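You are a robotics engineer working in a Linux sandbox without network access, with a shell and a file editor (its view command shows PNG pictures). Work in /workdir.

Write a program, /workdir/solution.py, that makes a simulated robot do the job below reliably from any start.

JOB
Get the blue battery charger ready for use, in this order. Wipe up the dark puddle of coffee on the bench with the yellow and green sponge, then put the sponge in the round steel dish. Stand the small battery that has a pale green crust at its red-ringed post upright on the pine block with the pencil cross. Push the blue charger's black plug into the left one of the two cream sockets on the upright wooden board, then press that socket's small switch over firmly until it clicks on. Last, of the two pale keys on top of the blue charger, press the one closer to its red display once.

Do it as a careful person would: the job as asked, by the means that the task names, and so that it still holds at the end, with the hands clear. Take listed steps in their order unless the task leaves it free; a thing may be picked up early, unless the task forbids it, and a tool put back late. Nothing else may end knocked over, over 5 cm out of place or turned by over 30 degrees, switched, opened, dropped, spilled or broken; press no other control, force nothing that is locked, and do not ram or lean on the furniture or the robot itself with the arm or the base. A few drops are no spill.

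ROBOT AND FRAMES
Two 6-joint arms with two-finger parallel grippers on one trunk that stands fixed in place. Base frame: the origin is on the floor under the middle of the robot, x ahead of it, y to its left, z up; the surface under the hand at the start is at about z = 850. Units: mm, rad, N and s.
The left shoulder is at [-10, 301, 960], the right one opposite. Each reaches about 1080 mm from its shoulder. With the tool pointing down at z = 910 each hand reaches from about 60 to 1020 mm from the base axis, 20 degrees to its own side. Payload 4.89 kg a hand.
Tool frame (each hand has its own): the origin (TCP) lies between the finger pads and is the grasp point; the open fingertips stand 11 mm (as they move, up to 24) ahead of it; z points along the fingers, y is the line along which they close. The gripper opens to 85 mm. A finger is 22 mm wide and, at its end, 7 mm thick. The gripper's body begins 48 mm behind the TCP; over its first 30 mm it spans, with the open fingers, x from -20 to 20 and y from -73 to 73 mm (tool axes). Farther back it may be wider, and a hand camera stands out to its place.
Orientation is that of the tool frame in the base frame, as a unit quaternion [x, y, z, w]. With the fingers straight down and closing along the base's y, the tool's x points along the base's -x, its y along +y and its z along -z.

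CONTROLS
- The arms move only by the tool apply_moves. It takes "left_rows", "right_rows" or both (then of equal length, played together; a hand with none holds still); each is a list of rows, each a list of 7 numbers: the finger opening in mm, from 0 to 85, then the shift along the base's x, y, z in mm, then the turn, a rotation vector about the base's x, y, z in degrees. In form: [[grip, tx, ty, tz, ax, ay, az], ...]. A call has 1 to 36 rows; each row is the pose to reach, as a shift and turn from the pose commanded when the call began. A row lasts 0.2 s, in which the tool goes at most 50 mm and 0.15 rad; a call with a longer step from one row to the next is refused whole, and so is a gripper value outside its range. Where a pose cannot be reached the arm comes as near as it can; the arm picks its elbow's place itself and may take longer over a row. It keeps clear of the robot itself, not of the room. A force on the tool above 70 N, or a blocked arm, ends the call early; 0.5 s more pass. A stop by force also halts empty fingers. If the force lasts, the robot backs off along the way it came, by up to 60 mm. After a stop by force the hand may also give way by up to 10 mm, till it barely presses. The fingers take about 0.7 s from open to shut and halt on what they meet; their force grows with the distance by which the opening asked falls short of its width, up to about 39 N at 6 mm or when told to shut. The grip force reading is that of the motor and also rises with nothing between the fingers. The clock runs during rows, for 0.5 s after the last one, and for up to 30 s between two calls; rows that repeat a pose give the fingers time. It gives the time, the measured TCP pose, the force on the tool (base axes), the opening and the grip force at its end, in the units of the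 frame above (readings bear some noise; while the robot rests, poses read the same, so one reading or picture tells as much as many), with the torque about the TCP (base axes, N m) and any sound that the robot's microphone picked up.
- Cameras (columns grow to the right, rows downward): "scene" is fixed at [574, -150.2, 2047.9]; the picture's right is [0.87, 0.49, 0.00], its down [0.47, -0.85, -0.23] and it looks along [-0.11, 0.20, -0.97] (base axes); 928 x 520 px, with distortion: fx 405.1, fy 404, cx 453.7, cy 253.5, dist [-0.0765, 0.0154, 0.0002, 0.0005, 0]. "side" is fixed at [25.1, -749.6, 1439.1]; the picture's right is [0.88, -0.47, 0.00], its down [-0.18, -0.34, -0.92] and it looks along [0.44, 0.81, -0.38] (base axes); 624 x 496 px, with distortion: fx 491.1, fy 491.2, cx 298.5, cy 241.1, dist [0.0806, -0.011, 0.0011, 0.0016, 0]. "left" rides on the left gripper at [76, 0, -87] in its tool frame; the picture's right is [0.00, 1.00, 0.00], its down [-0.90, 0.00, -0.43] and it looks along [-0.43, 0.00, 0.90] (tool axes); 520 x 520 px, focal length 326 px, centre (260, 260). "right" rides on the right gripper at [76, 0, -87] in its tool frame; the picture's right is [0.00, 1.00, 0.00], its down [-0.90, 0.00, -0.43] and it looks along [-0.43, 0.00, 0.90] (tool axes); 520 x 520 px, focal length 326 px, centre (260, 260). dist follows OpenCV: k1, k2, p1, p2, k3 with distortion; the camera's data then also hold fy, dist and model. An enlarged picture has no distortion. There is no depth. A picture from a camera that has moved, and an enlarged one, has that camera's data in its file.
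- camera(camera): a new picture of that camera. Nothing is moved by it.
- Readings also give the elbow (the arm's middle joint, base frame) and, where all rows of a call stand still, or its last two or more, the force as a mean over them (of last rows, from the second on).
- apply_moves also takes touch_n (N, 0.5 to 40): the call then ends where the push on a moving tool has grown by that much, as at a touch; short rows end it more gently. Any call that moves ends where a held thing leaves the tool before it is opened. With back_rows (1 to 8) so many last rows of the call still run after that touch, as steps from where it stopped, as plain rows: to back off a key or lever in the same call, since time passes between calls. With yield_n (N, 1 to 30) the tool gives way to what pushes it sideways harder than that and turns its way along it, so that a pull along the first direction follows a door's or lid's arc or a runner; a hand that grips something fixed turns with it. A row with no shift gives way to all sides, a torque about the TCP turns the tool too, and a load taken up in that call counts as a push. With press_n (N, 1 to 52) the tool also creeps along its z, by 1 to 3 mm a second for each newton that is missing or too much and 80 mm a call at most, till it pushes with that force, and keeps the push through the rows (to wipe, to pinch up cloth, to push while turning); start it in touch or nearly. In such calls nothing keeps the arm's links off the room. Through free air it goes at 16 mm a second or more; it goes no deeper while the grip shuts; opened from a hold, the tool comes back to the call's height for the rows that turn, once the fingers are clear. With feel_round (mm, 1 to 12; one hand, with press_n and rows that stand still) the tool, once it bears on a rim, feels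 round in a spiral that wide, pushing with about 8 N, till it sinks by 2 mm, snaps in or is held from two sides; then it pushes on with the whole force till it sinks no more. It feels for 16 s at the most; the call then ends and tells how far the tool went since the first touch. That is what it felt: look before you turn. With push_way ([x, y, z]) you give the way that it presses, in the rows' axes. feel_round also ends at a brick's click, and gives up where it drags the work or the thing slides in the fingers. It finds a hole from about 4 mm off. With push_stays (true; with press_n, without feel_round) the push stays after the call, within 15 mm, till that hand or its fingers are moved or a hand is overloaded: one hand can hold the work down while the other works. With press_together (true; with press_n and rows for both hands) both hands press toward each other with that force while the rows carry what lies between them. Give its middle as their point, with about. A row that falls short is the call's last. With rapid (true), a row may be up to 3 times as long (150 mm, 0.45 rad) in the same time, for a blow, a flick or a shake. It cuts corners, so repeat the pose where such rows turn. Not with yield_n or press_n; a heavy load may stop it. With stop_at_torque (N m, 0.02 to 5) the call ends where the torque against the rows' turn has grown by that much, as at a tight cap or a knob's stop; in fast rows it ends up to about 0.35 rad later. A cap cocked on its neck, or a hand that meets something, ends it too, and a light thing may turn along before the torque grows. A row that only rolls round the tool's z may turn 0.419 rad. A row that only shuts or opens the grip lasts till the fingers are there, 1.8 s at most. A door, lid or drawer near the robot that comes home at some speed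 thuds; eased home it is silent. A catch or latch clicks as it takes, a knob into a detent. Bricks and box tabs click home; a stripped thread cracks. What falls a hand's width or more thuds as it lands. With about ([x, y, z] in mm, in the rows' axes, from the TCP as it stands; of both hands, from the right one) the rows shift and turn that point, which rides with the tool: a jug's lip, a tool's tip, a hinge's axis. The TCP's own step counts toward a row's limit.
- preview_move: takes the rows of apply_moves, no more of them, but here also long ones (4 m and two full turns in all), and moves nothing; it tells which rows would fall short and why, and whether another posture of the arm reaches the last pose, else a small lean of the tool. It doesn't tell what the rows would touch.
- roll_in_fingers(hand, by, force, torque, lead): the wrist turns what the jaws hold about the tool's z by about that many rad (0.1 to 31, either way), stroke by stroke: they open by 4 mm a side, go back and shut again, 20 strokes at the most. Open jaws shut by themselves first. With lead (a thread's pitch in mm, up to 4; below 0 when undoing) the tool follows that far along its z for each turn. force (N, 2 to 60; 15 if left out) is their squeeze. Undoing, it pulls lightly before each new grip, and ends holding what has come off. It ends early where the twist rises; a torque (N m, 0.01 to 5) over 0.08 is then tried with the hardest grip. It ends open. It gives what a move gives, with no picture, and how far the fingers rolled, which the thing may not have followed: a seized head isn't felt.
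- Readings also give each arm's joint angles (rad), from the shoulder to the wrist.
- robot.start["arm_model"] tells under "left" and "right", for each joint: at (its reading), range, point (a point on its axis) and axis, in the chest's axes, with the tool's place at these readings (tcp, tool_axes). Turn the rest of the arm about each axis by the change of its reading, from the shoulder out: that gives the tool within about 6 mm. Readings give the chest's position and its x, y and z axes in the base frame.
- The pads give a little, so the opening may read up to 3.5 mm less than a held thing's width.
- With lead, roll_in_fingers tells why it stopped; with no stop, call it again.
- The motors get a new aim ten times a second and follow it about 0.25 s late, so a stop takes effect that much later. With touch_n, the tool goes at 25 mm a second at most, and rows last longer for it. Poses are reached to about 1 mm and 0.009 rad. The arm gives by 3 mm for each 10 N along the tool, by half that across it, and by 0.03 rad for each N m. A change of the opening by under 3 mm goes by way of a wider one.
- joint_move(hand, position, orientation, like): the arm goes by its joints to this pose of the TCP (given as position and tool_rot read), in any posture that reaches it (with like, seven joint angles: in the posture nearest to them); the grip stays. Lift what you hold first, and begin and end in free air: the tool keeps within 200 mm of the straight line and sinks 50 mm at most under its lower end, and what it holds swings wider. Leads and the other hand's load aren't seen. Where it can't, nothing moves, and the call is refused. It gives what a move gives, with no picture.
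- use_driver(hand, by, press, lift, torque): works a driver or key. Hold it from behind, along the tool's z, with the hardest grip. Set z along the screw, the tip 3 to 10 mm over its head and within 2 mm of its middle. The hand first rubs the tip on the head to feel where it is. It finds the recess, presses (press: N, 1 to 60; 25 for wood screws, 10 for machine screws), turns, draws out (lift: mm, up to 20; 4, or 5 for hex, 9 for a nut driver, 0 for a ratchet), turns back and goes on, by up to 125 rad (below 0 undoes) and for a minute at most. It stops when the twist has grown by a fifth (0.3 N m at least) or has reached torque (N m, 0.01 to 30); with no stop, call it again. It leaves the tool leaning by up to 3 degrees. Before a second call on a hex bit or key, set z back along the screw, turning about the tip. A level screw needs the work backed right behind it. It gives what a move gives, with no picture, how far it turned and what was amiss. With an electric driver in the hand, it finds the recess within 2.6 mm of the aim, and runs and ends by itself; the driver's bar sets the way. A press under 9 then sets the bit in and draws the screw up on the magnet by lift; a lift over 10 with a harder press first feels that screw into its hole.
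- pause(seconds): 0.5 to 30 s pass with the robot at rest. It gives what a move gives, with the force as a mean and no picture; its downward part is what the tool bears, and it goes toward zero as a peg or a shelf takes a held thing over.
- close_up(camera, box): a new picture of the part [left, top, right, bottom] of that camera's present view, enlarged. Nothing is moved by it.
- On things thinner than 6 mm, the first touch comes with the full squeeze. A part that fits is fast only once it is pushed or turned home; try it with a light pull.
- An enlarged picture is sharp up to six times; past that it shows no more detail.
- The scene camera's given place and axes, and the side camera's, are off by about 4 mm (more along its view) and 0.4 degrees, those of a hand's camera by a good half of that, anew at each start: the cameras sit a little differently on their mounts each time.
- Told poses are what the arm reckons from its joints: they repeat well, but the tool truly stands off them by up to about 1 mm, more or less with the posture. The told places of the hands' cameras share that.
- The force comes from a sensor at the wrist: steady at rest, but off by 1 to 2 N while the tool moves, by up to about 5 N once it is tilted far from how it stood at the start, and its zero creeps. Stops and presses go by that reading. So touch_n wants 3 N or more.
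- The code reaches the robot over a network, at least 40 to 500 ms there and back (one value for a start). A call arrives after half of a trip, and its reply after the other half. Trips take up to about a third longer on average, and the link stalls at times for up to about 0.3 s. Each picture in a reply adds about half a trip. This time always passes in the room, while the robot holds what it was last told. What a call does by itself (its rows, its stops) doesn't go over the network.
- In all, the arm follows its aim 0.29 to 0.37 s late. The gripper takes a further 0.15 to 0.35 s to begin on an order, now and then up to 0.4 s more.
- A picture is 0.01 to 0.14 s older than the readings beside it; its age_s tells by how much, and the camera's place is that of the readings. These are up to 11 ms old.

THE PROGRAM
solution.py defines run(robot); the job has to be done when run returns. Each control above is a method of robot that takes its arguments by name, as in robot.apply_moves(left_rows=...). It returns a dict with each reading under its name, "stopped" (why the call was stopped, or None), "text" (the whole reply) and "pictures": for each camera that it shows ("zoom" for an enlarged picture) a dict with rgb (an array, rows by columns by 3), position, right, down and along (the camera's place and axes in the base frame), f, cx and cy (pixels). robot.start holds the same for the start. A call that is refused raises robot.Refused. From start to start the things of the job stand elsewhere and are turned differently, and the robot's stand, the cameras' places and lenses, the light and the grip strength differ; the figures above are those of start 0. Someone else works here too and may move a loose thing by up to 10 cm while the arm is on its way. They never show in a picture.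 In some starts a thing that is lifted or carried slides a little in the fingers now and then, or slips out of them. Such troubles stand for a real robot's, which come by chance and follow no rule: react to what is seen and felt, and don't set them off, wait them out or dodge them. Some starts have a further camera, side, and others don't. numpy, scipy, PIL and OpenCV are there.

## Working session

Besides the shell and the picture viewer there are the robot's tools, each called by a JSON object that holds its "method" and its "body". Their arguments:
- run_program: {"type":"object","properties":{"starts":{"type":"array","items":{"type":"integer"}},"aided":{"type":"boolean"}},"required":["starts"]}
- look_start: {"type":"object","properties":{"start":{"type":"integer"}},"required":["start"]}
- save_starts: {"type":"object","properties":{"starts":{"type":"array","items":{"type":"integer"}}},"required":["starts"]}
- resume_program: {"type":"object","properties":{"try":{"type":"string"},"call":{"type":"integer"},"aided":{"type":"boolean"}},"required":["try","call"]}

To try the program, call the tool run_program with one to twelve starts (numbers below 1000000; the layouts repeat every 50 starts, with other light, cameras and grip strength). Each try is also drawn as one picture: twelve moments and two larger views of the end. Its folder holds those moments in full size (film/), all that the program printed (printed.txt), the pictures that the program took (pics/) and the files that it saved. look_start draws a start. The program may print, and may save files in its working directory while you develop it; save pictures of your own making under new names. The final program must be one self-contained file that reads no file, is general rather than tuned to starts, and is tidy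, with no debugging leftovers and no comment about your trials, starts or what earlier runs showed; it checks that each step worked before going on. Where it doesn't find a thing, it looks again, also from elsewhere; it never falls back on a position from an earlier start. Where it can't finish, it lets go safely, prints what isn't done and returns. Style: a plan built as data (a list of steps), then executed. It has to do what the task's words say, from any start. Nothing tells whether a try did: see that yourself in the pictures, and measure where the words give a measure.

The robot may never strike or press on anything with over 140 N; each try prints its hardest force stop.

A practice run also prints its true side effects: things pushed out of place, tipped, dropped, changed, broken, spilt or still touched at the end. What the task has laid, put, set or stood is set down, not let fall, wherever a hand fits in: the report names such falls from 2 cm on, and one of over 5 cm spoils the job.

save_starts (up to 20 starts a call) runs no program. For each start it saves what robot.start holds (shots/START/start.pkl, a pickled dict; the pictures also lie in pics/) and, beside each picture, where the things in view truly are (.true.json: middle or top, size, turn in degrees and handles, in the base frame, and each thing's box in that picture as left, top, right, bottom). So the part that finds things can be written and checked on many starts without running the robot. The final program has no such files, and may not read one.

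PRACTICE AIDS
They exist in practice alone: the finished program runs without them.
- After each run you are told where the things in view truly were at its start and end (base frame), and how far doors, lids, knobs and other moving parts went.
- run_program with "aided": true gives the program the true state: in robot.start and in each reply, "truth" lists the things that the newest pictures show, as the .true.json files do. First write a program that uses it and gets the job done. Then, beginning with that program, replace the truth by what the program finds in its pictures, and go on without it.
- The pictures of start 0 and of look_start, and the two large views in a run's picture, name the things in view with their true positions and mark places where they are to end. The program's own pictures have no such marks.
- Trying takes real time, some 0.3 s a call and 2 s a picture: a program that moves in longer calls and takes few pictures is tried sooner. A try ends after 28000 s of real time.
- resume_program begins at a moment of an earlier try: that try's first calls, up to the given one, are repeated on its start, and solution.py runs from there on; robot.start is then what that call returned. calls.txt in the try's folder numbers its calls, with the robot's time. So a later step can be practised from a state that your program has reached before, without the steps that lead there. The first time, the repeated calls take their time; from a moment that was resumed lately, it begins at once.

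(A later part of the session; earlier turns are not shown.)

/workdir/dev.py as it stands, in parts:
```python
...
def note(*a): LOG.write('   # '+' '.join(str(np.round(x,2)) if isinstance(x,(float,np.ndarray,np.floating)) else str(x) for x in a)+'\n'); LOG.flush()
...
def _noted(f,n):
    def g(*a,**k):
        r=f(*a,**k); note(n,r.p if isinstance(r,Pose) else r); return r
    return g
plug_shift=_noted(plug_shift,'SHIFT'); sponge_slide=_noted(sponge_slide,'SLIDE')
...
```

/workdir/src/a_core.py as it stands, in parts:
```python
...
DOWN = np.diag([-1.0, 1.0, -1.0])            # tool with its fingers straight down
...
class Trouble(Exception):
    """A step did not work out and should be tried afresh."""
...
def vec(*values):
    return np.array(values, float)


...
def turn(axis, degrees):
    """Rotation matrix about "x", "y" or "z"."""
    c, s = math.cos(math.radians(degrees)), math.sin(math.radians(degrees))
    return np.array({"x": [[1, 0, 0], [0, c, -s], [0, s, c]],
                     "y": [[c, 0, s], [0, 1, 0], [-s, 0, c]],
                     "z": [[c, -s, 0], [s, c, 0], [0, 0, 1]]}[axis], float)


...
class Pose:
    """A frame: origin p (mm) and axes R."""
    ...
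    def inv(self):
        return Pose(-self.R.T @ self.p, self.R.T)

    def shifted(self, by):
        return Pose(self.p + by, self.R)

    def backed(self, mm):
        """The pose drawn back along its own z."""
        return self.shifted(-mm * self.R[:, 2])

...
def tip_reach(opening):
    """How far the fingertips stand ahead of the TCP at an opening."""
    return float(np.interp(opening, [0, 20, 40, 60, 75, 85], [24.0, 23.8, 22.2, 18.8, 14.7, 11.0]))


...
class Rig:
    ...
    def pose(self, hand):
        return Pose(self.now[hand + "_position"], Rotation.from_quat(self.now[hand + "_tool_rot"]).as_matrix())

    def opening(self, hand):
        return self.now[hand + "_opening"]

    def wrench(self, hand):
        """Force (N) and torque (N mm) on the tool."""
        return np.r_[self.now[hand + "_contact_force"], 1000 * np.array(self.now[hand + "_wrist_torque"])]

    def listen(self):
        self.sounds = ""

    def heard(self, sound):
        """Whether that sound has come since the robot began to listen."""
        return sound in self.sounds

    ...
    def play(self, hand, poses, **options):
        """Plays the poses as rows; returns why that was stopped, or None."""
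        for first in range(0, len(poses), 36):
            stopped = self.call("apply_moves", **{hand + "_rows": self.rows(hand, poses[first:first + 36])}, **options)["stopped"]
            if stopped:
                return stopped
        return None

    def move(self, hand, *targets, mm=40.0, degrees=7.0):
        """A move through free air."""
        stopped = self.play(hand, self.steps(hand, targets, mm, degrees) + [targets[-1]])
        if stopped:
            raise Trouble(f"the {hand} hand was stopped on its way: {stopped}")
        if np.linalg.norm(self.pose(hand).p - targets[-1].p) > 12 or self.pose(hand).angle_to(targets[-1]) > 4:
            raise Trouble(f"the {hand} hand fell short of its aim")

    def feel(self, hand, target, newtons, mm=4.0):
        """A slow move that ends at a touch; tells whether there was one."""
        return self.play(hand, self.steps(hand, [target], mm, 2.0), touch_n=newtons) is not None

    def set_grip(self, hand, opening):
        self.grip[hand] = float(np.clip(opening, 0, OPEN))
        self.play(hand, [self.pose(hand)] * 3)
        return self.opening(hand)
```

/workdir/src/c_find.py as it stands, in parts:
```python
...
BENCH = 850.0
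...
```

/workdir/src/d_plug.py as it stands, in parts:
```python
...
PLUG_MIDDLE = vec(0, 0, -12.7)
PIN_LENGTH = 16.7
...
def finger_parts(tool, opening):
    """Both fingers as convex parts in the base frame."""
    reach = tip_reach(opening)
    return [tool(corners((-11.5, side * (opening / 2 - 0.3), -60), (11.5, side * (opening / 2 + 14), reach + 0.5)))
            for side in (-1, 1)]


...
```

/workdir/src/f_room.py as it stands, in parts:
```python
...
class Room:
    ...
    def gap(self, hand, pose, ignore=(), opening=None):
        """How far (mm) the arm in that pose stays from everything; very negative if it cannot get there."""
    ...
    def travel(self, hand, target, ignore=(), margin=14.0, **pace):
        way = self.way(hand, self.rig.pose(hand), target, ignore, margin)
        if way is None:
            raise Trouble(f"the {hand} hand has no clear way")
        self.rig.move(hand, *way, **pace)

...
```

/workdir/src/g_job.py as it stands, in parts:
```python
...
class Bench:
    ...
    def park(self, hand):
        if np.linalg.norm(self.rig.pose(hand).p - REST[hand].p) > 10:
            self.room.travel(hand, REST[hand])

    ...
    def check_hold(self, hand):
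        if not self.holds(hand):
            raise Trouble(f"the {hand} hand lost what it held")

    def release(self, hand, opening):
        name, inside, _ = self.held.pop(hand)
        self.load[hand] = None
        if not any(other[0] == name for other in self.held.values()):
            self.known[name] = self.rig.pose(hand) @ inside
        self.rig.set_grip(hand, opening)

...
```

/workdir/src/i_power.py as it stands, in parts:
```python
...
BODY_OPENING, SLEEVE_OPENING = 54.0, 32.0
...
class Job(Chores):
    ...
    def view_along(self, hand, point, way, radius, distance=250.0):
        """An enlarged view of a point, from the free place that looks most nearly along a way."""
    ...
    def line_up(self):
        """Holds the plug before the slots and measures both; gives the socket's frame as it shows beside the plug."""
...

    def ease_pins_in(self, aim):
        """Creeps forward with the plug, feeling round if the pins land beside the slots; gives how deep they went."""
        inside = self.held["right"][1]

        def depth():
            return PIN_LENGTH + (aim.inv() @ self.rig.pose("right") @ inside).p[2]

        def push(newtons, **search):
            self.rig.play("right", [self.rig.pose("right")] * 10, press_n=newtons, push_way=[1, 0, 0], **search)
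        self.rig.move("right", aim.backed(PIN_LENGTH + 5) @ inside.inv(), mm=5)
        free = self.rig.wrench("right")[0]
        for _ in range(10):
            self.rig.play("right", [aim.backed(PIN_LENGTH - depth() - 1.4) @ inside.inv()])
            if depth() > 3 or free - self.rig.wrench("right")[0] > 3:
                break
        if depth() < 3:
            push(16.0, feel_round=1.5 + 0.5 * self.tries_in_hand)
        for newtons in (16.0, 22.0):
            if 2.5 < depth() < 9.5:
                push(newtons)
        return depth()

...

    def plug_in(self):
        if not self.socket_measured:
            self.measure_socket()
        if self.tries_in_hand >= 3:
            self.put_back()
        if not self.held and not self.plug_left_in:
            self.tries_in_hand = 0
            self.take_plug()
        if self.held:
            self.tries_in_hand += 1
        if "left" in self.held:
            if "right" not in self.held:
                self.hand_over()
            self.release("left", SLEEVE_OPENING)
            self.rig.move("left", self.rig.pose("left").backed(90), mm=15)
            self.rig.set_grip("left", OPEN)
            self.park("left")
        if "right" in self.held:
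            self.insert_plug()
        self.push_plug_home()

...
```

```bash
cd /workdir; for r in 014_start62 014_start6 014_start3; do echo == $r; grep -n -E "ease_pins|insert_plug|push_plug|DEPTH|SHIFT|TEXT" runs/$r/log.txt | cut -c1-260 | tail -32; done
```

```text
== 014_start62
270:   TEXT t: 487.9 | stopped in row 14 (right hand): the force on the tool changed by as much as was asked; the commanded pose now lies on the row's line, as far along as the tool got
271:226 t489.2 r [612.6, -300.8, 1000.6] F[-1.3, 1.3, 1.0] T[-0.03, 0.06, -0.08] o0.0/29.3  push_plug_home < plug_in  
272:227 t492.9 r [624.6, -300.8, 1001.9] F[-5.8, 0.9, 2.3] T[-0.02, 0.11, -0.06] o0.0/29.2 {'touch_n': 38.0} feel < push_plug_home < plug_in STOP stopped in row 16 (right hand): the force on the tool changed by as much as was asked; the commanded pose now  {'s
273:   TEXT t: 492.9 | stopped in row 16 (right hand): the force on the tool changed by as much as was asked; the commanded pose now lies on the row's line, as far along as the tool got
274:228 t494.2 r [612.7, -300.4, 1000.2] F[-1.3, 0.4, 1.8] T[0.03, 0.18, 0.03] o0.0/29.6  push_plug_home < plug_in  
280:233 t503.0 r [584.6, -300.8, 1001.0] F[-1.6, 0.8, 1.3] T[-0.01, 0.09, -0.04] o84.9/0.1  push_plug_home < plug_in  
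281:234 t505.6 r [584.5, -300.9, 1000.9] F[-1.4, 0.8, 2.2] T[-0.01, 0.21, -0.03] o0.0/32.1  set_grip < push_plug_home < plug_in  
282:235 t507.5 r [612.0, -300.3, 1001.8] F[-1.3, 0.9, 1.0] T[-0.02, 0.09, -0.05] o0.0/31.5  push_plug_home < plug_in  
283:236 t510.9 r [624.5, -300.3, 1001.7] F[-5.3, 1.9, 2.5] T[-0.08, 0.16, -0.15] o0.0/28.8 {'touch_n': 28.0} feel < push_plug_home < plug_in STOP stopped in row 14 (right hand): the force on the tool changed by as much as was asked; the commanded pose now  {'s
284:   TEXT t: 510.9 | stopped in row 14 (right hand): the force on the tool changed by as much as was asked; the commanded pose now lies on the row's line, as far along as the tool got
285:237 t512.2 r [612.3, -300.2, 1001.1] F[-0.9, 0.8, 1.2] T[-0.01, 0.11, -0.03] o0.0/31.3  push_plug_home < plug_in  
286:238 t516.0 r [624.7, -300.2, 1002.5] F[-5.6, 0.0, 2.9] T[0.05, 0.18, 0.05] o0.0/28.7 {'touch_n': 38.0} feel < push_plug_home < plug_in STOP stopped in row 16 (right hand): the force on the tool changed by as much as was asked; the commanded pose now  {'sto
287:   TEXT t: 516.0 | stopped in row 16 (right hand): the force on the tool changed by as much as was asked; the commanded pose now lies on the row's line, as far along as the tool got
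288:239 t517.3 r [612.5, -301.2, 1000.0] F[-0.6, 1.1, 0.7] T[-0.03, 0.09, -0.07] o0.0/31.6  push_plug_home < plug_in  
294:244 t526.1 r [584.8, -300.4, 1001.6] F[-1.4, 1.6, 1.6] T[-0.08, 0.15, -0.13] o85.2/0.1  push_plug_home < plug_in  
295:245 t528.5 r [584.8, -300.5, 1001.5] F[-0.6, 1.5, 1.4] T[-0.07, 0.18, -0.11] o0.0/31.1  set_grip < push_plug_home < plug_in  
296:246 t530.4 r [611.3, -300.8, 1001.7] F[-0.9, 1.2, 1.4] T[-0.05, 0.15, -0.09] o0.0/31.5  push_plug_home < plug_in  
297:247 t533.9 r [625.1, -300.1, 1002.5] F[-5.2, 0.8, 2.8] T[-0.01, 0.13, -0.02] o0.0/29.0 {'touch_n': 28.0} feel < push_plug_home < plug_in STOP stopped in row 15 (right hand): the force on the tool changed by as much as was asked; the commanded pose now  {'s
298:   TEXT t: 533.9 | stopped in row 15 (right hand): the force on the tool changed by as much as was asked; the commanded pose now lies on the row's line, as far along as the tool got
299:248 t535.2 r [612.9, -300.7, 1000.2] F[-0.3, 1.1, 1.6] T[-0.04, 0.22, -0.09] o0.0/30.7  push_plug_home < plug_in  
300:249 t539.0 r [624.9, -300.9, 1001.7] F[-4.3, 2.0, 1.7] T[-0.07, 0.17, -0.13] o0.0/28.6 {'touch_n': 38.0} feel < push_plug_home < plug_in STOP stopped in row 16 (right hand): the force on the tool changed by as much as was asked; the commanded pose now  {'s
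301:   TEXT t: 539.0 | stopped in row 16 (right hand): the force on the tool changed by as much as was asked; the commanded pose now lies on the row's line, as far along as the tool got
302:250 t540.3 r [612.9, -301.1, 1000.6] F[-0.8, 1.2, 1.7] T[-0.03, 0.2, -0.08] o0.0/31.2  push_plug_home < plug_in  
308:255 t548.9 r [584.9, -299.6, 1001.5] F[-1.3, 1.0, 1.2] T[-0.03, 0.1, -0.06] o84.9/0.1  push_plug_home < plug_in  
309:256 t551.2 r [584.9, -299.7, 1001.5] F[-1.1, 0.7, 1.3] T[0.0, 0.13, -0.02] o0.0/31.1  set_grip < push_plug_home < plug_in  
310:257 t553.1 r [611.7, -301.0, 1000.9] F[-1.3, 1.0, 1.5] T[-0.04, 0.14, -0.07] o0.0/30.8  push_plug_home < plug_in  
311:258 t556.6 r [624.8, -300.4, 1001.8] F[-4.7, 0.9, 1.4] T[-0.01, 0.06, 0.0] o0.0/28.5 {'touch_n': 28.0} feel < push_plug_home < plug_in STOP stopped in row 14 (right hand): the force on the tool changed by as much as was asked; the commanded pose now  {'sto
312:   TEXT t: 556.6 | stopped in row 14 (right hand): the force on the tool changed by as much as was asked; the commanded pose now lies on the row's line, as far along as the tool got
313:259 t557.9 r [612.3, -300.7, 1001.1] F[-0.5, 0.6, 1.2] T[0.0, 0.15, -0.02] o0.0/31.5  push_plug_home < plug_in  
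314:260 t561.8 r [625.5, -300.5, 1002.9] F[-4.5, 0.6, 2.5] T[0.01, 0.21, -0.01] o0.0/29.2 {'touch_n': 38.0} feel < push_plug_home < plug_in STOP stopped in row 16 (right hand): the force on the tool changed by as much as was asked; the commanded pose now  {'st
315:   TEXT t: 561.8 | stopped in row 16 (right hand): the force on the tool changed by as much as was asked; the commanded pose now lies on the row's line, as far along as the tool got
316:261 t563.1 r [612.5, -301.3, 999.6] F[-1.5, 1.1, 1.4] T[-0.03, 0.1, -0.08] o0.0/31.4  push_plug_home < plug_in  
== 014_start6
367:294 t627.8 r [558.7, -247.7, 998.2] F[0.9, -1.1, 0.9] T[0.15, 0.19, 0.12] o35.1/19.6  line_up < insert_plug < plug_in  
368:295 t630.7 l [447.2, -106.1, 1042.1] F[-0.6, -0.5, 0.2] T[0.05, 0.0, 0.08] o85.1/0.1  travel_to_any < view_along < measure_held_plug < line_up < insert_plug  
369:296 pic left close_picture < view_along < measure_held_plug < line_up < insert_plug
370:297 t633.2 l [489.6, -75.0, 1042.6] F[-1.0, -0.2, 0.6] T[0.05, -0.05, 0.12] o85.1/0.1  travel_to_any < view_along < measure_held_plug < line_up < insert_plug  
371:298 pic left close_picture < view_along < measure_held_plug < line_up < insert_plug
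372:299 t636.2 l [590.5, -127.9, 1054.0] F[-0.2, 0.6, 0.9] T[0.0, -0.01, 0.04] o85.1/0.1  travel_to_any < view_along < measure_held_plug < line_up < insert_plug  
373:300 pic left close_picture < view_along < measure_held_plug < line_up < insert_plug
374:301 pic right close_picture < measure_held_plug < line_up < insert_plug < plug_in
377:302 t640.1 r [582.9, -247.2, 997.5] F[-0.5, -2.7, 1.1] T[0.26, 0.11, 0.31] o35.1/19.7  ease_pins_in < insert_plug < plug_in  
378:303 t641.2 r [584.2, -247.2, 997.1] F[0.0, -2.0, 0.5] T[0.21, 0.06, 0.23] o35.1/19.8  ease_pins_in < insert_plug < plug_in  
379:304 t642.3 r [586.1, -246.9, 997.9] F[-0.2, -2.3, 0.4] T[0.22, 0.05, 0.27] o35.1/19.6  ease_pins_in < insert_plug < plug_in  
380:305 t643.4 r [587.3, -247.3, 997.7] F[0.0, -2.2, 0.4] T[0.2, 0.05, 0.25] o35.1/19.9  ease_pins_in < insert_plug < plug_in  
381:306 t644.4 r [588.4, -246.9, 997.5] F[-1.2, -2.4, 0.6] T[0.23, 0.04, 0.27] o35.1/19.4  ease_pins_in < insert_plug < plug_in  
382:307 t645.5 r [588.3, -247.1, 997.3] F[-3.0, -2.8, 0.9] T[0.23, 0.13, 0.23] o35.1/19.3  ease_pins_in < insert_plug < plug_in  
383:308 t646.6 r [588.5, -246.6, 997.4] F[-9.6, -1.7, 0.3] T[0.24, 0.13, 0.23] o35.1/20.0  ease_pins_in < insert_plug < plug_in  
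384:309 t653.3 r [599.1, -248.9, 997.1] F[-1.5, -1.0, 1.1] T[0.18, 0.06, 0.22] o35.1/19.5 {'press_n': 16.0, 'push_way': [1, 0, 0], 'feel_round': 3.0} push < ease_pins_in < insert_plug < plug_in STOP stopped in row 10 (right hand): it sank and bears again, or i
385:   TEXT t: 653.3 | the right tool went since the first touch: [10.7, -2.1, -0.4] | stopped in row 10 (right hand): it sank and bears again, or is held from two sides; the commanded pose is now the measured one
386:   # DEPTH 11.25
387:310 t654.6 l [613.9, -127.2, 1057.8] F[-0.5, 0.7, 0.7] T[-0.02, -0.04, 0.06] o85.1/0.1  travel_to_any < view_along < insert_plug < plug_in  
388:311 pic left close_picture < view_along < insert_plug < plug_in
389:   # SHIFT [-0.62 -0.06  0.2 ]
390:312 t657.1 r [599.1, -248.9, 997.1] F[-0.3, -2.5, 1.5] T[0.24, 0.08, 0.31] o54.4/0.1  set_grip < release < insert_plug < plug_in  
391:313 t659.8 r [543.0, -241.3, 1037.3] F[0.2, -1.9, 1.7] T[0.18, 0.13, 0.23] o54.4/0.0  insert_plug < plug_in  
392:314 t664.7 l [359.6, 439.3, 1260.0] F[0.5, -0.2, 0.2] T[0.03, 0.08, 0.0] o85.1/0.0  park < push_plug_home < plug_in  
393:315 t666.8 r [533.3, -249.2, 1000.8] F[0.4, -2.4, 1.3] T[0.16, 0.11, 0.33] o54.4/0.2  push_plug_home < plug_in  
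394:316 t669.1 r [533.3, -249.2, 1000.9] F[1.0, -2.5, 1.6] T[0.18, 0.19, 0.33] o0.0/14.6  set_grip < push_plug_home < plug_in  
395:317 t671.2 r [559.4, -249.6, 1000.9] F[-0.3, -2.5, 1.1] T[0.16, 0.03, 0.33] o0.0/14.8  push_plug_home < plug_in  
396:318 t675.8 r [581.4, -249.4, 1003.5] F[-3.7, -2.6, 4.2] T[0.17, -0.01, 0.36] o0.0/10.3 {'touch_n': 28.0} feel < push_plug_home < plug_in STOP stopped in row 19 (right hand): the force on the tool changed by as much as was asked; the commanded pose now  {'h
397:   TEXT t: 675.8 | heard: snap | stopped in row 19 (right hand): the force on the tool changed by as much as was asked; the commanded pose now lies on the row's line, as far along as the tool got
398:319 t678.1 r [534.6, -250.0, 998.4] F[0.9, -3.1, 0.9] T[0.23, 0.1, 0.41] o0.0/15.6  push_plug_home < plug_in  
404:   TEXT t: 688.5 | heard: click | stopped in row 14 (right hand): the force on the tool changed by as much as was asked; the commanded pose now lies on the row's line, as far along as the tool got
416:   TEXT t: 714.8 | a touch in row 12; it went on from row 13 | heard: click
== 014_start3
144:123 t314.4 r [578.0, -200.4, 1002.4] F[-5.5, -2.3, 3.3] T[0.08, -0.03, 0.18] o0.0/17.8 {'touch_n': 28.0} feel < push_plug_home < plug_in STOP stopped in row 16 (right hand): the force on the tool changed by as much as was asked; the commanded pose now  {'s
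145:   TEXT t: 314.4 | stopped in row 16 (right hand): the force on the tool changed by as much as was asked; the commanded pose now lies on the row's line, as far along as the tool got
146:124 t316.1 r [561.3, -200.8, 1000.2] F[-0.8, -1.1, 1.3] T[0.11, 0.05, 0.2] o0.0/22.4  push_plug_home < plug_in  
147:125 t320.7 r [579.0, -200.6, 1002.8] F[-4.3, -1.1, 3.4] T[0.02, -0.03, 0.1] o0.0/18.5 {'touch_n': 38.0} feel < push_plug_home < plug_in STOP stopped in row 18 (right hand): the force on the tool changed by as much as was asked; the commanded pose now  {'st
148:   TEXT t: 320.7 | stopped in row 18 (right hand): the force on the tool changed by as much as was asked; the commanded pose now lies on the row's line, as far along as the tool got
149:126 t322.4 r [561.8, -201.5, 998.8] F[-0.8, -1.2, 1.6] T[0.08, 0.07, 0.21] o0.0/22.6  push_plug_home < plug_in  
155:131 t333.3 r [535.1, -200.2, 1001.1] F[-2.1, -1.5, 1.4] T[0.09, -0.05, 0.26] o84.7/0.0  push_plug_home < plug_in  
156:132 t336.2 r [535.1, -200.3, 1001.1] F[-1.7, -1.0, 1.7] T[0.05, 0.0, 0.18] o0.0/18.4  set_grip < push_plug_home < plug_in  
157:133 t338.5 r [561.3, -201.3, 1001.4] F[-2.1, -1.0, 1.5] T[0.04, -0.05, 0.17] o0.0/18.7  push_plug_home < plug_in  
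158:134 t342.8 r [579.5, -200.6, 1002.5] F[-6.1, -1.7, 3.1] T[0.11, -0.07, 0.22] o0.0/18.1 {'touch_n': 28.0} feel < push_plug_home < plug_in STOP stopped in row 17 (right hand): the force on the tool changed by as much as was asked; the commanded pose now  {'s
159:   TEXT t: 342.8 | stopped in row 17 (right hand): the force on the tool changed by as much as was asked; the commanded pose now lies on the row's line, as far along as the tool got
160:135 t344.5 r [561.9, -200.8, 1000.3] F[-1.3, -1.5, 1.3] T[0.1, -0.02, 0.24] o0.0/18.4  push_plug_home < plug_in  
161:136 t349.2 r [579.9, -200.3, 1002.2] F[-4.2, -1.3, 2.6] T[0.07, -0.08, 0.17] o0.0/18.1 {'touch_n': 38.0} feel < push_plug_home < plug_in STOP stopped in row 19 (right hand): the force on the tool changed by as much as was asked; the commanded pose now  {'s
162:   TEXT t: 349.2 | stopped in row 19 (right hand): the force on the tool changed by as much as was asked; the commanded pose now lies on the row's line, as far along as the tool got
163:137 t350.9 r [561.9, -201.2, 1000.6] F[-1.4, -1.0, 1.7] T[0.04, 0.02, 0.19] o0.0/18.7  push_plug_home < plug_in  
169:142 t361.8 r [534.9, -200.4, 1001.1] F[-2.1, -1.0, 1.6] T[0.04, -0.01, 0.19] o84.7/0.1  push_plug_home < plug_in  
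170:143 t364.5 r [534.8, -200.4, 1001.1] F[-1.7, -1.1, 1.8] T[0.05, 0.04, 0.2] o0.0/22.2  set_grip < push_plug_home < plug_in  
171:144 t366.8 r [561.3, -201.1, 1001.9] F[-1.8, -0.8, 1.6] T[0.03, 0.0, 0.16] o0.0/22.4  push_plug_home < plug_in  
172:145 t371.2 r [579.9, -200.4, 1002.1] F[-5.6, -1.4, 3.7] T[0.07, -0.01, 0.22] o0.0/17.7 {'touch_n': 28.0} feel < push_plug_home < plug_in STOP stopped in row 17 (right hand): the force on the tool changed by as much as was asked; the commanded pose now  {'s
173:   TEXT t: 371.2 | stopped in row 17 (right hand): the force on the tool changed by as much as was asked; the commanded pose now lies on the row's line, as far along as the tool got
174:146 t372.9 r [561.5, -201.6, 1000.2] F[-1.3, -1.2, 1.5] T[0.06, 0.03, 0.21] o0.0/22.6  push_plug_home < plug_in  
175:147 t377.6 r [580.7, -200.5, 1003.0] F[-5.5, -1.7, 4.4] T[0.09, -0.12, 0.22] o0.0/18.2 {'touch_n': 38.0} feel < push_plug_home < plug_in STOP stopped in row 19 (right hand): the force on the tool changed by as much as was asked; the commanded pose now  {'s
176:   TEXT t: 377.6 | stopped in row 19 (right hand): the force on the tool changed by as much as was asked; the commanded pose now lies on the row's line, as far along as the tool got
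177:148 t379.3 r [561.1, -201.1, 999.7] F[-0.7, -1.4, 1.3] T[0.1, 0.03, 0.22] o0.0/22.5  push_plug_home < plug_in  
183:153 t390.2 r [534.9, -200.7, 1001.4] F[-2.1, -1.1, 1.8] T[0.05, 0.01, 0.19] o84.7/0.1  push_plug_home < plug_in  
184:154 t392.8 r [534.9, -200.8, 1001.3] F[-2.0, -1.0, 1.8] T[0.05, 0.02, 0.19] o0.0/22.6  set_grip < push_plug_home < plug_in  
185:155 t395.0 r [561.4, -200.9, 1001.8] F[-1.4, -1.3, 1.6] T[0.07, 0.01, 0.22] o0.0/22.7  push_plug_home < plug_in  
186:156 t399.4 r [580.4, -200.2, 1002.5] F[-4.5, -1.7, 1.5] T[0.1, -0.03, 0.26] o0.0/18.4 {'touch_n': 28.0} feel < push_plug_home < plug_in STOP stopped in row 17 (right hand): the force on the tool changed by as much as was asked; the commanded pose now  {'he
187:   TEXT t: 399.4 | heard: snap | stopped in row 17 (right hand): the force on the tool changed by as much as was asked; the commanded pose now lies on the row's line, as far along as the tool got
188:157 t401.9 r [536.1, -201.2, 1001.0] F[-1.8, -1.3, 1.4] T[0.1, -0.05, 0.23] o0.0/23.1  push_plug_home < plug_in  
194:   TEXT t: 413.0 | heard: click | stopped in row 14 (right hand): the force on the tool changed by as much as was asked; the commanded pose now lies on the row's line, as far along as the tool got
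206:   TEXT t: 441.7 | a touch in row 12; it went on from row 13 | heard: click, click
```

```bash
cd /workdir && python3 - <<'EOF'
import re
s=open('src/i_power.py').read()
a=s.index('    def ease_pins_in(self, aim):'); b=s.index('    def plug_in(self):')
new='''    def push(self, newtons, **search):
        """Presses toward the board with the right hand for a while."""
        self.rig.play("right", [self.rig.pose("right")] * 10, press_n=newtons, push_way=[1, 0, 0], **search)

    def ease_pins_in(self, aim):
        """Creeps forward with the plug, feeling round if the pins land beside the slots.

        Gives how deep they went, and whether they resist a light pull."""
        inside = self.held["right"][1]

        def depth():
            return PIN_LENGTH + (aim.inv() @ self.rig.pose("right") @ inside).p[2]
        self.rig.move("right", aim.backed(PIN_LENGTH + 5) @ inside.inv(), mm=5)
        free = self.rig.wrench("right")[0]
        for _ in range(10):
            self.rig.play("right", [aim.backed(PIN_LENGTH - depth() - 1.4) @ inside.inv()])
            if depth() > 3 or free - self.rig.wrench("right")[0] > 3:
                break
        if depth() < 3:
            self.push(16.0, feel_round=1.5 + 0.5 * self.tries_in_hand)
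        for newtons in (16.0, 22.0):
            if 2.5 < depth() < 9.5:
                self.push(newtons)
        if depth() < 6:
            return depth(), False
        self.rig.play("right", [self.rig.pose("right").shifted([-2.5, 0, 0])] * 3)
        pull = self.rig.wrench("right")[0] - free
        self.push(22.0)
        return depth(), pull > 3.0

    def insert_plug(self):
        """Starts the plug in the socket and lets go of it once it is felt or seen to be in."""
        aim = self.line_up()
        inside = self.held["right"][1]
        if self.room.gap("right", aim @ inside.inv(), ("plug", "sockets")) < 8:
            self.park("left")
        self.rig.listen()
        depth, started = self.ease_pins_in(aim)
        self.check_hold("right")
        tool = self.rig.pose("right")
        if depth > 6 and not started:
            view = self.view_along("left", aim(vec(0, 0, -15)), vec(0, -1, -0.4), 55)
            shift = plug_shift(view, tool @ inside, finger_parts(tool, self.rig.opening("right")))
            started = shift is not None and depth + shift[0] > 5
        if not started and not self.rig.heard("snap"):
            self.rig.move("right", tool.shifted([-depth - 25, 0, 0]), mm=5)
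            raise Trouble("the pins did not go into the slots")
        self.release("right", BODY_OPENING)
        self.plug_left_in = True
        self.rig.move("right", tool.backed(70), mm=12)

    def push_plug_home(self):
        """Presses on the middle of the plug's back, with a corner of the shut fingers, till it snaps in."""
        socket = self.known["sockets"]
        home = Pose(socket(vec(9.5, 0, -30.7)), turn("y", -60) @ DOWN).backed(tip_reach(0))
        self.park("left")
        self.room.travel("right", home.shifted([-50, 0, 0]), ignore=("plug",))
        self.rig.set_grip("right", 0)
        self.rig.move("right", home.shifted([-20, 0, 0]), mm=10)
        self.plug_left_in = self.rig.feel("right", home.shifted([12, 0, 0]), 5.0, mm=2.0)
        for newtons in (30.0, 42.0, 52.0):
            if self.plug_left_in and (newtons == 30.0 or not self.rig.heard("snap")):
                self.push(newtons)
                self.plug_left_in = self.rig.pose("right").p[0] < home.p[0] + 14
        self.rig.move("right", home.shifted([-50, 0, 0]), mm=15)
        if not self.plug_left_in:
            self.known["plug"] = Pose([socket.p[0] - 80, socket.p[1] + 40, BENCH + 17], DOWN)
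            raise Trouble("the plug did not stay in the socket")
        self.known["plug"] = socket
        if not self.rig.heard("snap"):
            shift = plug_shift(self.view_along("left", socket(PLUG_MIDDLE), vec(0, -1, -0.4), 55), socket)
            if shift is None or shift[0] < -3:
                raise Trouble("the plug does not go home")

'''
open('src/i_power.py','w').write(s[:a]+new+s[b:])
d=open('dev.py').read()
d=d.replace("r=f(*a,**k); note(n,r.p if isinstance(r,Pose) else r); return r","r=f(*a,**k); note(n,r.p if isinstance(r,Pose) else r); return r")
open('dev.py','w').write(d)
EOF
./build.sh dev.py; cat src/b_view.py src/e_fixed.py
```

```text
2169 solution.py


# ---------------------------------------------------------------- pictures

PAD_RIM, PAD_TIP, PAD_HEEL = (1.3, 6.6), 7.5, -29.8


class View:
    """A picture together with its camera."""

    FINGERS = np.array([[0, 400], [25, 380], [48, 335], [76, 296], [158, 296], [160, 400], [132, 456],
                        [388, 456], [360, 400], [362, 296], [444, 296], [472, 335], [495, 380], [520, 400],
                        [520, 520], [0, 520]], float)

    def __init__(self, picture, mount_error=None):
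        self.rgb = picture["rgb"]
        self.at = np.array(picture["position"], float)
        self.axes = np.array([picture["right"], picture["down"], picture["along"]], float)
        self.f = vec(picture["f"], picture.get("fy") or picture["f"])
        self.centre = vec(picture["cx"], picture["cy"]) - 0.5
        self.dist = np.array(picture["dist"] if picture.get("dist") is not None else [0.0] * 5, float)
        self.clear = np.ones(self.rgb.shape[:2], np.uint8)
        if mount_error is not None:
            self.at += (CAMERA_AXES @ mount_error) @ self.axes
            outline = (self.FINGERS - CAMERA_PX / 2) / CAMERA_F * self.f + self.centre
            cv2.fillPoly(self.clear, [np.round(outline).astype(np.int32)], 0)

    def project(self, points):
        local = (np.asarray(points, float) - self.at) @ self.axes.T
        xy = local[..., :2] / np.maximum(local[..., 2:], 1.0)
        if self.dist.any():
            r2 = np.minimum((xy ** 2).sum(-1, keepdims=True), 4.0)
            xy = xy * (1 + self.dist[0] * r2 + self.dist[1] * r2 ** 2)
        return xy * self.f + self.centre

    def rays(self, pixels):
        xy = seen = (np.asarray(pixels, float) - self.centre) / self.f
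        for _ in range(8 if self.dist.any() else 0):
            r2 = (xy ** 2).sum(-1, keepdims=True)
            xy = seen / (1 + self.dist[0] * r2 + self.dist[1] * r2 ** 2)
        rays = xy @ self.axes[:2] + self.axes[2]
        return rays / np.linalg.norm(rays, axis=-1, keepdims=True)

    def on_plane(self, pixels, point, normal=UP):
        rays = self.rays(pixels)
        return self.at + rays * (((point - self.at) @ normal) / (rays @ normal))[..., None]

    def scale(self, point):
        """Pixels per mm at a point."""
        return self.f[0] / max((point - self.at) @ self.axes[2], 1.0)

    def hide(self, solid):
        """Marks what a convex solid covers as not seen."""
        cv2.fillConvexPoly(self.clear, cv2.convexHull(np.clip(self.project(solid), -1e4, 1e4).astype(np.int32)), 0)

    def hide_balls(self, balls):
        for ball in balls[(balls[:, :3] - self.at) @ self.axes[2] > balls[:, 3]]:
            column, row = np.clip(self.project(ball[:3]), -1e4, 1e4).astype(int).tolist()
            cv2.circle(self.clear, (column, row), int(ball[3] * self.scale(ball[:3])), 0, -1)

    def sees(self, points):
        return sample(self.clear, self.project(points), cv2.INTER_NEAREST) > 0


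def sample(image, pixels, method=cv2.INTER_LINEAR):
    """The image's values at an array of (column, row) places; zero outside."""
    flat = np.asarray(pixels, np.float32).reshape(-1, 2)
    width = 1024
    padded = np.zeros((-(-len(flat) // width) * width, 2), np.float32)
    padded[:len(flat)] = np.clip(flat, -1e4, 1e4)
    values = cv2.remap(image, padded.reshape(-1, width, 2), None, method)
    return values.reshape((-1,) + image.shape[2:])[:len(flat)].reshape(np.shape(pixels)[:-1] + image.shape[2:])


class Chart:
    """What a view shows on a plane, to scale: rows run along the frame's x, columns along its y."""

    def __init__(self, view, frame, half, mm):
        self.frame, self.mm = frame, mm
        self.half = np.broadcast_to(np.array(half, float), 2)
        shape = (2 * self.half / mm).astype(int) + 1
        self.points = self.place(np.stack(np.meshgrid(np.arange(shape[1]), np.arange(shape[0])), -1))
        pixels = view.project(self.points)
        blur = 0.4 * mm * view.scale(frame.p)
        source = cv2.GaussianBlur(view.rgb, (0, 0), blur) if blur > 0.5 else view.rgb
        self.rgb = sample(source, pixels).astype(np.float32)
        self.seen = ndimage.binary_erosion(sample(view.clear, pixels, cv2.INTER_NEAREST) > 0, border_value=1)
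        self.wood = wood_colour(self.rgb)
        self.tint = self.rgb / self.wood

    def place(self, pixels):
        xy = np.asarray(pixels, float)[..., ::-1] * self.mm - self.half
        return self.frame(np.concatenate([xy, np.zeros_like(xy[..., :1])], -1))

    def pixel(self, points):
        return ((self.frame.inv()(points)[..., :2] + self.half) / self.mm)[..., ::-1]


def camera_pose(target, azimuth, slant, distance):
    """Tool pose whose camera looks at the target, heading along azimuth, slant degrees off straight down."""
    R = turn("z", azimuth) @ turn("y", 25.5 - slant) @ DOWN
    return Pose(target - R @ (CAMERA_AT + distance * CAMERA_AXES[2]), R)


def picture(rig, camera):
    return View(rig.call("camera", camera=camera)["pictures"][camera], rig.camera_error.get(camera))


def close_picture(rig, hand, point, radius):
    """An enlarged picture of what lies within a radius of a point."""
    local = CAMERA_AXES @ (rig.pose(hand).inv()(point) - CAMERA_AT)
    side = int(np.clip(2 * CAMERA_F * radius / max(local[2], 1.0), 86, CAMERA_PX))
    corner = np.clip(CAMERA_PX / 2 + CAMERA_F * local[:2] / max(local[2], 1.0) - side / 2, 0, CAMERA_PX - side)
    left, top = int(corner[0]), int(corner[1])
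    reply = rig.call("close_up", camera=hand, box=[left, top, left + side, top + side])
    return View(reply["pictures"]["zoom"], rig.camera_error[hand])


def edge_offsets(tones, pixels, normals, reach, signs):
    """For each point, how far along its normal (pixels) the clearest edge lies, and how clear it is.

    A sign of 1 asks for an edge that is brighter outside, -1 for one that is darker, 0 for either."""
    steps = np.arange(-reach - 1, reach + 1.01, 0.5)
    sideways = normals[:, ::-1] * [1, -1]
    line = pixels[:, None] + steps[None, :, None] * normals[:, None]
    profile = sum(sample(tones, line + s * sideways[:, None], cv2.INTER_LINEAR) for s in (-1.5, 0, 1.5)) / 3
    slope = (profile[:, 4:] - profile[:, :-4]).reshape(len(pixels), len(steps) - 4, -1)
    steps = steps[2:-2]
    size = np.linalg.norm(slope, axis=2) / math.sqrt(slope.shape[2])
    size = np.where(signs[:, None] * slope[..., :2].sum(2) < 0, 0, size)
    best = np.clip((np.sqrt(size) * np.exp(-0.5 * (steps / (0.9 * reach)) ** 2)).argmax(1), 1, len(steps) - 2)
    before, peak, after = (size[np.arange(len(pixels)), best + d] for d in (-1, 0, 1))
    refine = np.clip(0.5 * (before - after) / np.minimum(before - 2 * peak + after, -1e-6), -1, 1)
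    return steps[best] + 0.5 * refine, peak


def log_tones(view, blur=1.0):
    return cv2.GaussianBlur(np.log(view.rgb.astype(np.float32) + 25), (0, 0), blur)


def disc(radius):
    size = 2 * max(int(round(radius)), 1) + 1
    return cv2.getStructuringElement(cv2.MORPH_ELLIPSE, (size, size))


def fill_glints(mask, largest):
    holes, count = ndimage.label(~mask)
    return mask | (np.bincount(holes.ravel(), minlength=count + 1) < largest)[holes]


def wood_colour(rgb):
    """The typical colour of the brown pixels."""
    pixels = rgb.reshape(-1, 3).astype(np.float32)[::7]
    brown = pixels[(pixels[:, 0] > 1.4 * pixels[:, 2] + 6) & (pixels[:, 1] > 0.45 * pixels[:, 0])]
    return np.median(brown, 0) if len(brown) > 50 else vec(120, 78, 42)


def blackness(rgb, wood):
    """Where a picture shows something black or dark grey rather than the wood, whose colour is given."""
    red, blue = rgb[..., 0] / wood[0], rgb[..., 2] / wood[2]
    return (red < 0.25 + 0.38 * blue) & (red < 0.95) & (blue < 2.2 * red + 1.0)


def snap(view, outline, values, reaches, spread, tolerance=1.2):
    """Adjusts values till the outline lies on the picture's edges; also gives the share of it that does.

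    outline(values) gives points, outward directions and edge signs; spread is how far each value may stray."""
    tones, first, spread = log_tones(view, 0.8), np.array(values, float), np.array(spread, float)
    values, share = first, 0.0
    for reach in reaches:
        points, outward, signs = outline(values)
        pixels, seen = view.project(points), view.sees(points)
        if seen.sum() < 8:
            return values, 0.0
        along = view.project(points + 0.1 * outward[1]) - pixels
        normals = along[:, ::-1] * [1, -1] / np.linalg.norm(along, axis=1, keepdims=True)
        normals *= np.sign(((view.project(points + 0.1 * outward[0]) - pixels) * normals).sum(1, keepdims=True))
        rows = np.stack([((view.project(outline(values + 0.01 * d)[0]) - pixels) * normals).sum(1) / 0.01
                         for d in np.eye(len(values))], 1)
        gaps, clarity = edge_offsets(tones, pixels, normals, reach, signs)
        weights, noise, step = seen * np.clip(clarity / 0.1, 0, 1), max(0.2 * reach, 0.5), np.zeros(len(values))
        for width in (3.0, 1.5, 1.0, 1.0):
            w = weights / (1 + ((gaps - rows @ step) / (width * noise)) ** 2) / noise ** 2
            step = np.linalg.solve((rows.T * w) @ rows + np.diag(spread ** -2.0),
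                                   (rows.T * w) @ gaps + (first - values) / spread ** 2)
        values = values + step
        share = float((weights * (np.abs(gaps - rows @ step) < tolerance)).sum() / seen.sum())
    return values, share


def edge_points(segments, spacing):
    """Points, (outward, along) directions and signs for segments given as (start, end, outward, sign)."""
    points, outward, along, signs = [], [], [], []
    for start, end, out, sign in segments:
        start, end = np.array(start, float), np.array(end, float)
        for t in np.linspace(0, 1, max(2, int(np.linalg.norm(end - start) / spacing) + 1)):
            points.append(start + t * (end - start)), outward.append(out), along.append(unit(end - start))
            signs.append(sign)
    return np.array(points), np.array([outward, along], float), np.array(signs, float)


def mount_error(picture_data, opening):
    """How far a hand camera sits from its told place (tool axes), judged by the pale rims of the open pads."""
    view = View({**picture_data, "position": CAMERA_AT, "right": CAMERA_AXES[0], "down": CAMERA_AXES[1],
                 "along": CAMERA_AXES[2]})
    segments = []
    for side in (-1, 1):
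        inner, outer = side * (opening / 2 + PAD_RIM[0]), side * (opening / 2 + PAD_RIM[1])
        segments += [((11, inner, 4), (11, inner, -24), (0, -side, 0), -1),
                     ((11, outer, -6), (11, outer, -22), (0, side, 0), -1),
                     ((11, inner + side, PAD_TIP), (11, outer - side, PAD_TIP), (0, 0, 1), 0),
                     ((11, inner - side, PAD_HEEL), (11, outer - 3.5 * side, PAD_HEEL), (0, 0, -1), -1)]
    points, ways, signs = edge_points(segments, 0.7)
    span = np.arange(-9, 9.1, 0.6)
    errors = np.stack(np.meshgrid(span, span, span), -1).reshape(-1, 1, 3)
    tones = log_tones(view, 1.2).mean(2)
    pale, dark = (sample(tones, view.project((points + d * ways[0])[::3] - errors)) for d in (-1.2, 1.2))
    contrast = np.where(signs[::3] == 0, np.abs(pale - dark), pale - dark)
    rough = errors[np.clip(contrast, -0.3, 0.4).sum(1).argmax(), 0]
    return snap(view, lambda error: (points - error, ways, signs), rough, (3, 2, 2), [5, 5, 5])


# ---------------------------------------------------------------- the sockets and the charger
# Socket frame: the frame of a plug that sits fully home in it.

FACING = np.array([[0.0, 0.0, 1.0], [0.0, 1.0, 0.0], [-1.0, 0.0, 0.0]])
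SOCKET_HEIGHT, SOCKET_PITCH = BENCH + 135.5, 100.0
LEVER_PIVOT, LEVER_LENGTH = vec(-47.5, 0, 6), 24.0
KEY_HEIGHT = BENCH + 92
MARK_MM = 0.4


def creaminess(view):
    rgb = cv2.GaussianBlur(view.rgb.astype(np.float32), (0, 0), 1.0)
    red, green, blue = np.moveaxis(rgb / wood_colour(rgb) + 0.02, -1, 0)
    return (ramp(green / red, 1.15, 1.3) * ramp(blue / red, 1.5, 1.8) * ramp(green, 1.1, 1.5)).astype(np.float32)


def find_sockets(view, area):
    """The left one of two cream sockets that stand side by side."""
    middle, half = area[0], np.broadcast_to(area[1], 2)
    x, y = np.meshgrid(*(middle[k] + np.arange(-half[k], half[k], 5.0) for k in (0, 1)))
    places = np.stack([x.ravel(), y.ravel(), np.full(x.size, SOCKET_HEIGHT)], 1)
    places = places[view.sees(places) & view.sees(places - [0, SOCKET_PITCH, 0])]
    if len(places) == 0:
        return None
    on = np.r_[np.c_[ring(22, 8), np.zeros(8)], [(-56, -18, 8), (-56, 18, 8), (-68, -29, 26), (-68, 29, 26)]]
    off = np.array([(down, across, 36) for down in (-60, -30, 0, 30) for across in (-50, 50)]
                   + [(down, across, 36) for down in (-86, 100) for across in (-20, 0, 20)], float)
    cream, scores = creaminess(view), []
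    for shift in (0, -SOCKET_PITCH):
        inside, outside = (sample(cream, view.project(places[:, None] + (points + [0, shift, 0]) @ FACING.T)).mean(1)
                           for points in (on, off))
        scores.append(inside - outside)
    score = np.minimum(*scores) + 0.2 * np.maximum(*scores)
    if score.max() < 0.65:
        return None
    return float(score.max()), Pose(places[score > score.max() - 0.03].mean(0), FACING)


def find_slots(view, socket):
    """Where the middle of a socket's three slots shows, on the plane of its supposed face; or None."""
    chart = Chart(view, socket, 44, 0.25)
    tone = np.log(chart.rgb.mean(2) + 25)
    dark = np.minimum(cv2.morphologyEx(tone, cv2.MORPH_BLACKHAT, disc(2.2 / chart.mm)), 0.45)
    pale = cv2.blur(((chart.tint[..., 2] > 1.5 * chart.tint[..., 0]) & chart.seen).astype(np.float32), (101, 101)) > 0.8
    x, y = kernel_grid(chart, 16)
    marks = []
    for px, py, angle in PINS:
        c, s = turn("z", angle)[:2, 0]
        along, across = np.abs(c * (x - px) + s * (y - py)), np.abs(c * (y - py) - s * (x - px))
        slot = ramp(along, 3.7, 3.1) * ramp(across, 1.3, 0.6)
        halo = ramp(along, 6.0, 5.5) * ramp(across, 3.5, 3.0) * np.maximum(along > 4.2, across > 1.8)
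        marks.append(cv2.filter2D(dark, -1, (slot / slot.sum() - halo / halo.sum()).astype(np.float32)))
    scores = (np.min(marks, 0) + np.mean(marks, 0)) * pale
    if scores.max() < 0.08:
        return None
    peak = np.array(np.unravel_index(scores.argmax(), scores.shape))
    top = np.argwhere(scores > 0.9 * scores.max())
    return chart.place(top[np.abs(top - peak).max(1) < 8].mean(0)[::-1])


def crossing(views, points):
    """The point nearest to the lines from each camera through its point, and the largest miss."""
    across = [np.eye(3) - np.outer(ray, ray) for ray in (unit(point - view.at) for view, point in zip(views, points))]
    where = np.linalg.solve(sum(across), sum(a @ view.at for a, view in zip(across, views)))
    return where, max(np.linalg.norm(a @ (where - view.at)) for a, view in zip(across, views))


def find_charger(view, area):
    """The red display beside the blue half of the charger's top; x of the pose points away from the blue."""
    chart = chart_at(view, KEY_HEIGHT, area)
    red, green, blue = np.moveaxis(chart.rgb + 4, -1, 0)
    bluish = (blue > 1.3 * red) & (blue > 1.2 * green) & (blue > 45) & chart.seen
    best = None
    for blob in blobs(chart, fill_glints((red > 2.3 * green) & (red > 2.2 * blue) & (red > 70), 500 / chart.mm ** 2), 13, (350, 1500)):
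        middle = chart.points[blob].mean(0)
        near = bluish & (np.linalg.norm(chart.points - middle, axis=-1) < 130)
        score = min(1.0, near.sum() * chart.mm ** 2 / 4000)
        if score > 0.3 and (best is None or score > best[0]):
            best = (score, flat_pose(middle, heading(middle - chart.points[near].mean(0))))
    return best


def find_keys(view, display):
    """The middles of the two pale keys, the one nearer to the display first; or None."""
    chart = Chart(view, Pose([*display[:2], KEY_HEIGHT]), 125, 0.6)
    tone = cv2.morphologyEx(chart.rgb[..., 1], cv2.MORPH_OPEN, disc(3.5 / chart.mm))
    panel = np.median(tone[np.linalg.norm(chart.points - display, axis=-1) < 45])
    keys = []
    for blob in blobs(chart, (tone > 2.4 * panel) & (chart.tint[..., 1] > 1.1 * chart.tint[..., 0]), 5.5, (70, 330)):
        away = ndimage.distance_transform_edt(~blob) * chart.mm
        if (tone[(away > 2.5) & (away < 7)] < 0.6 * np.median(tone[blob])).mean() > 0.85:
            keys.append(chart.points[blob].mean(0))
    pairs = [(a, b) for a in keys for b in keys if 20 < np.linalg.norm(a - b) < 34
             and 35 < np.linalg.norm(a - display) < np.linalg.norm(b - display) - 12]
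    return pairs[0] if len(pairs) == 1 else None


def display_marks(view, display):
    """The pale marks on the red display as a mask round its middle, empty while it is dark; None if it is not seen."""
    chart = Chart(view, Pose([*display[:2], KEY_HEIGHT]), 50, MARK_MM)
    red, green, _ = np.moveaxis(chart.rgb + 4, -1, 0)
    glowing = cv2.morphologyEx((red > 2.3 * green).astype(np.uint8), cv2.MORPH_CLOSE, disc(5 / MARK_MM))
    panels = blobs(chart, glowing > 0, 13, (500, 1500))
    if len(panels) != 1:
        return None
    marks = ndimage.binary_erosion(panels[0], iterations=3) & (green > 0.55 * red)
    return ndimage.shift(marks, np.array(marks.shape) / 2 - np.argwhere(panels[0]).mean(0), order=0)


def marks_differ(a, b):
    """Whether either mask has a stroke that the other lacks."""
    return max((one & (ndimage.distance_transform_edt(~other) * MARK_MM > 1.1)).sum()
               for one, other in ((a, b), (b, a))) * MARK_MM ** 2 > 3
```

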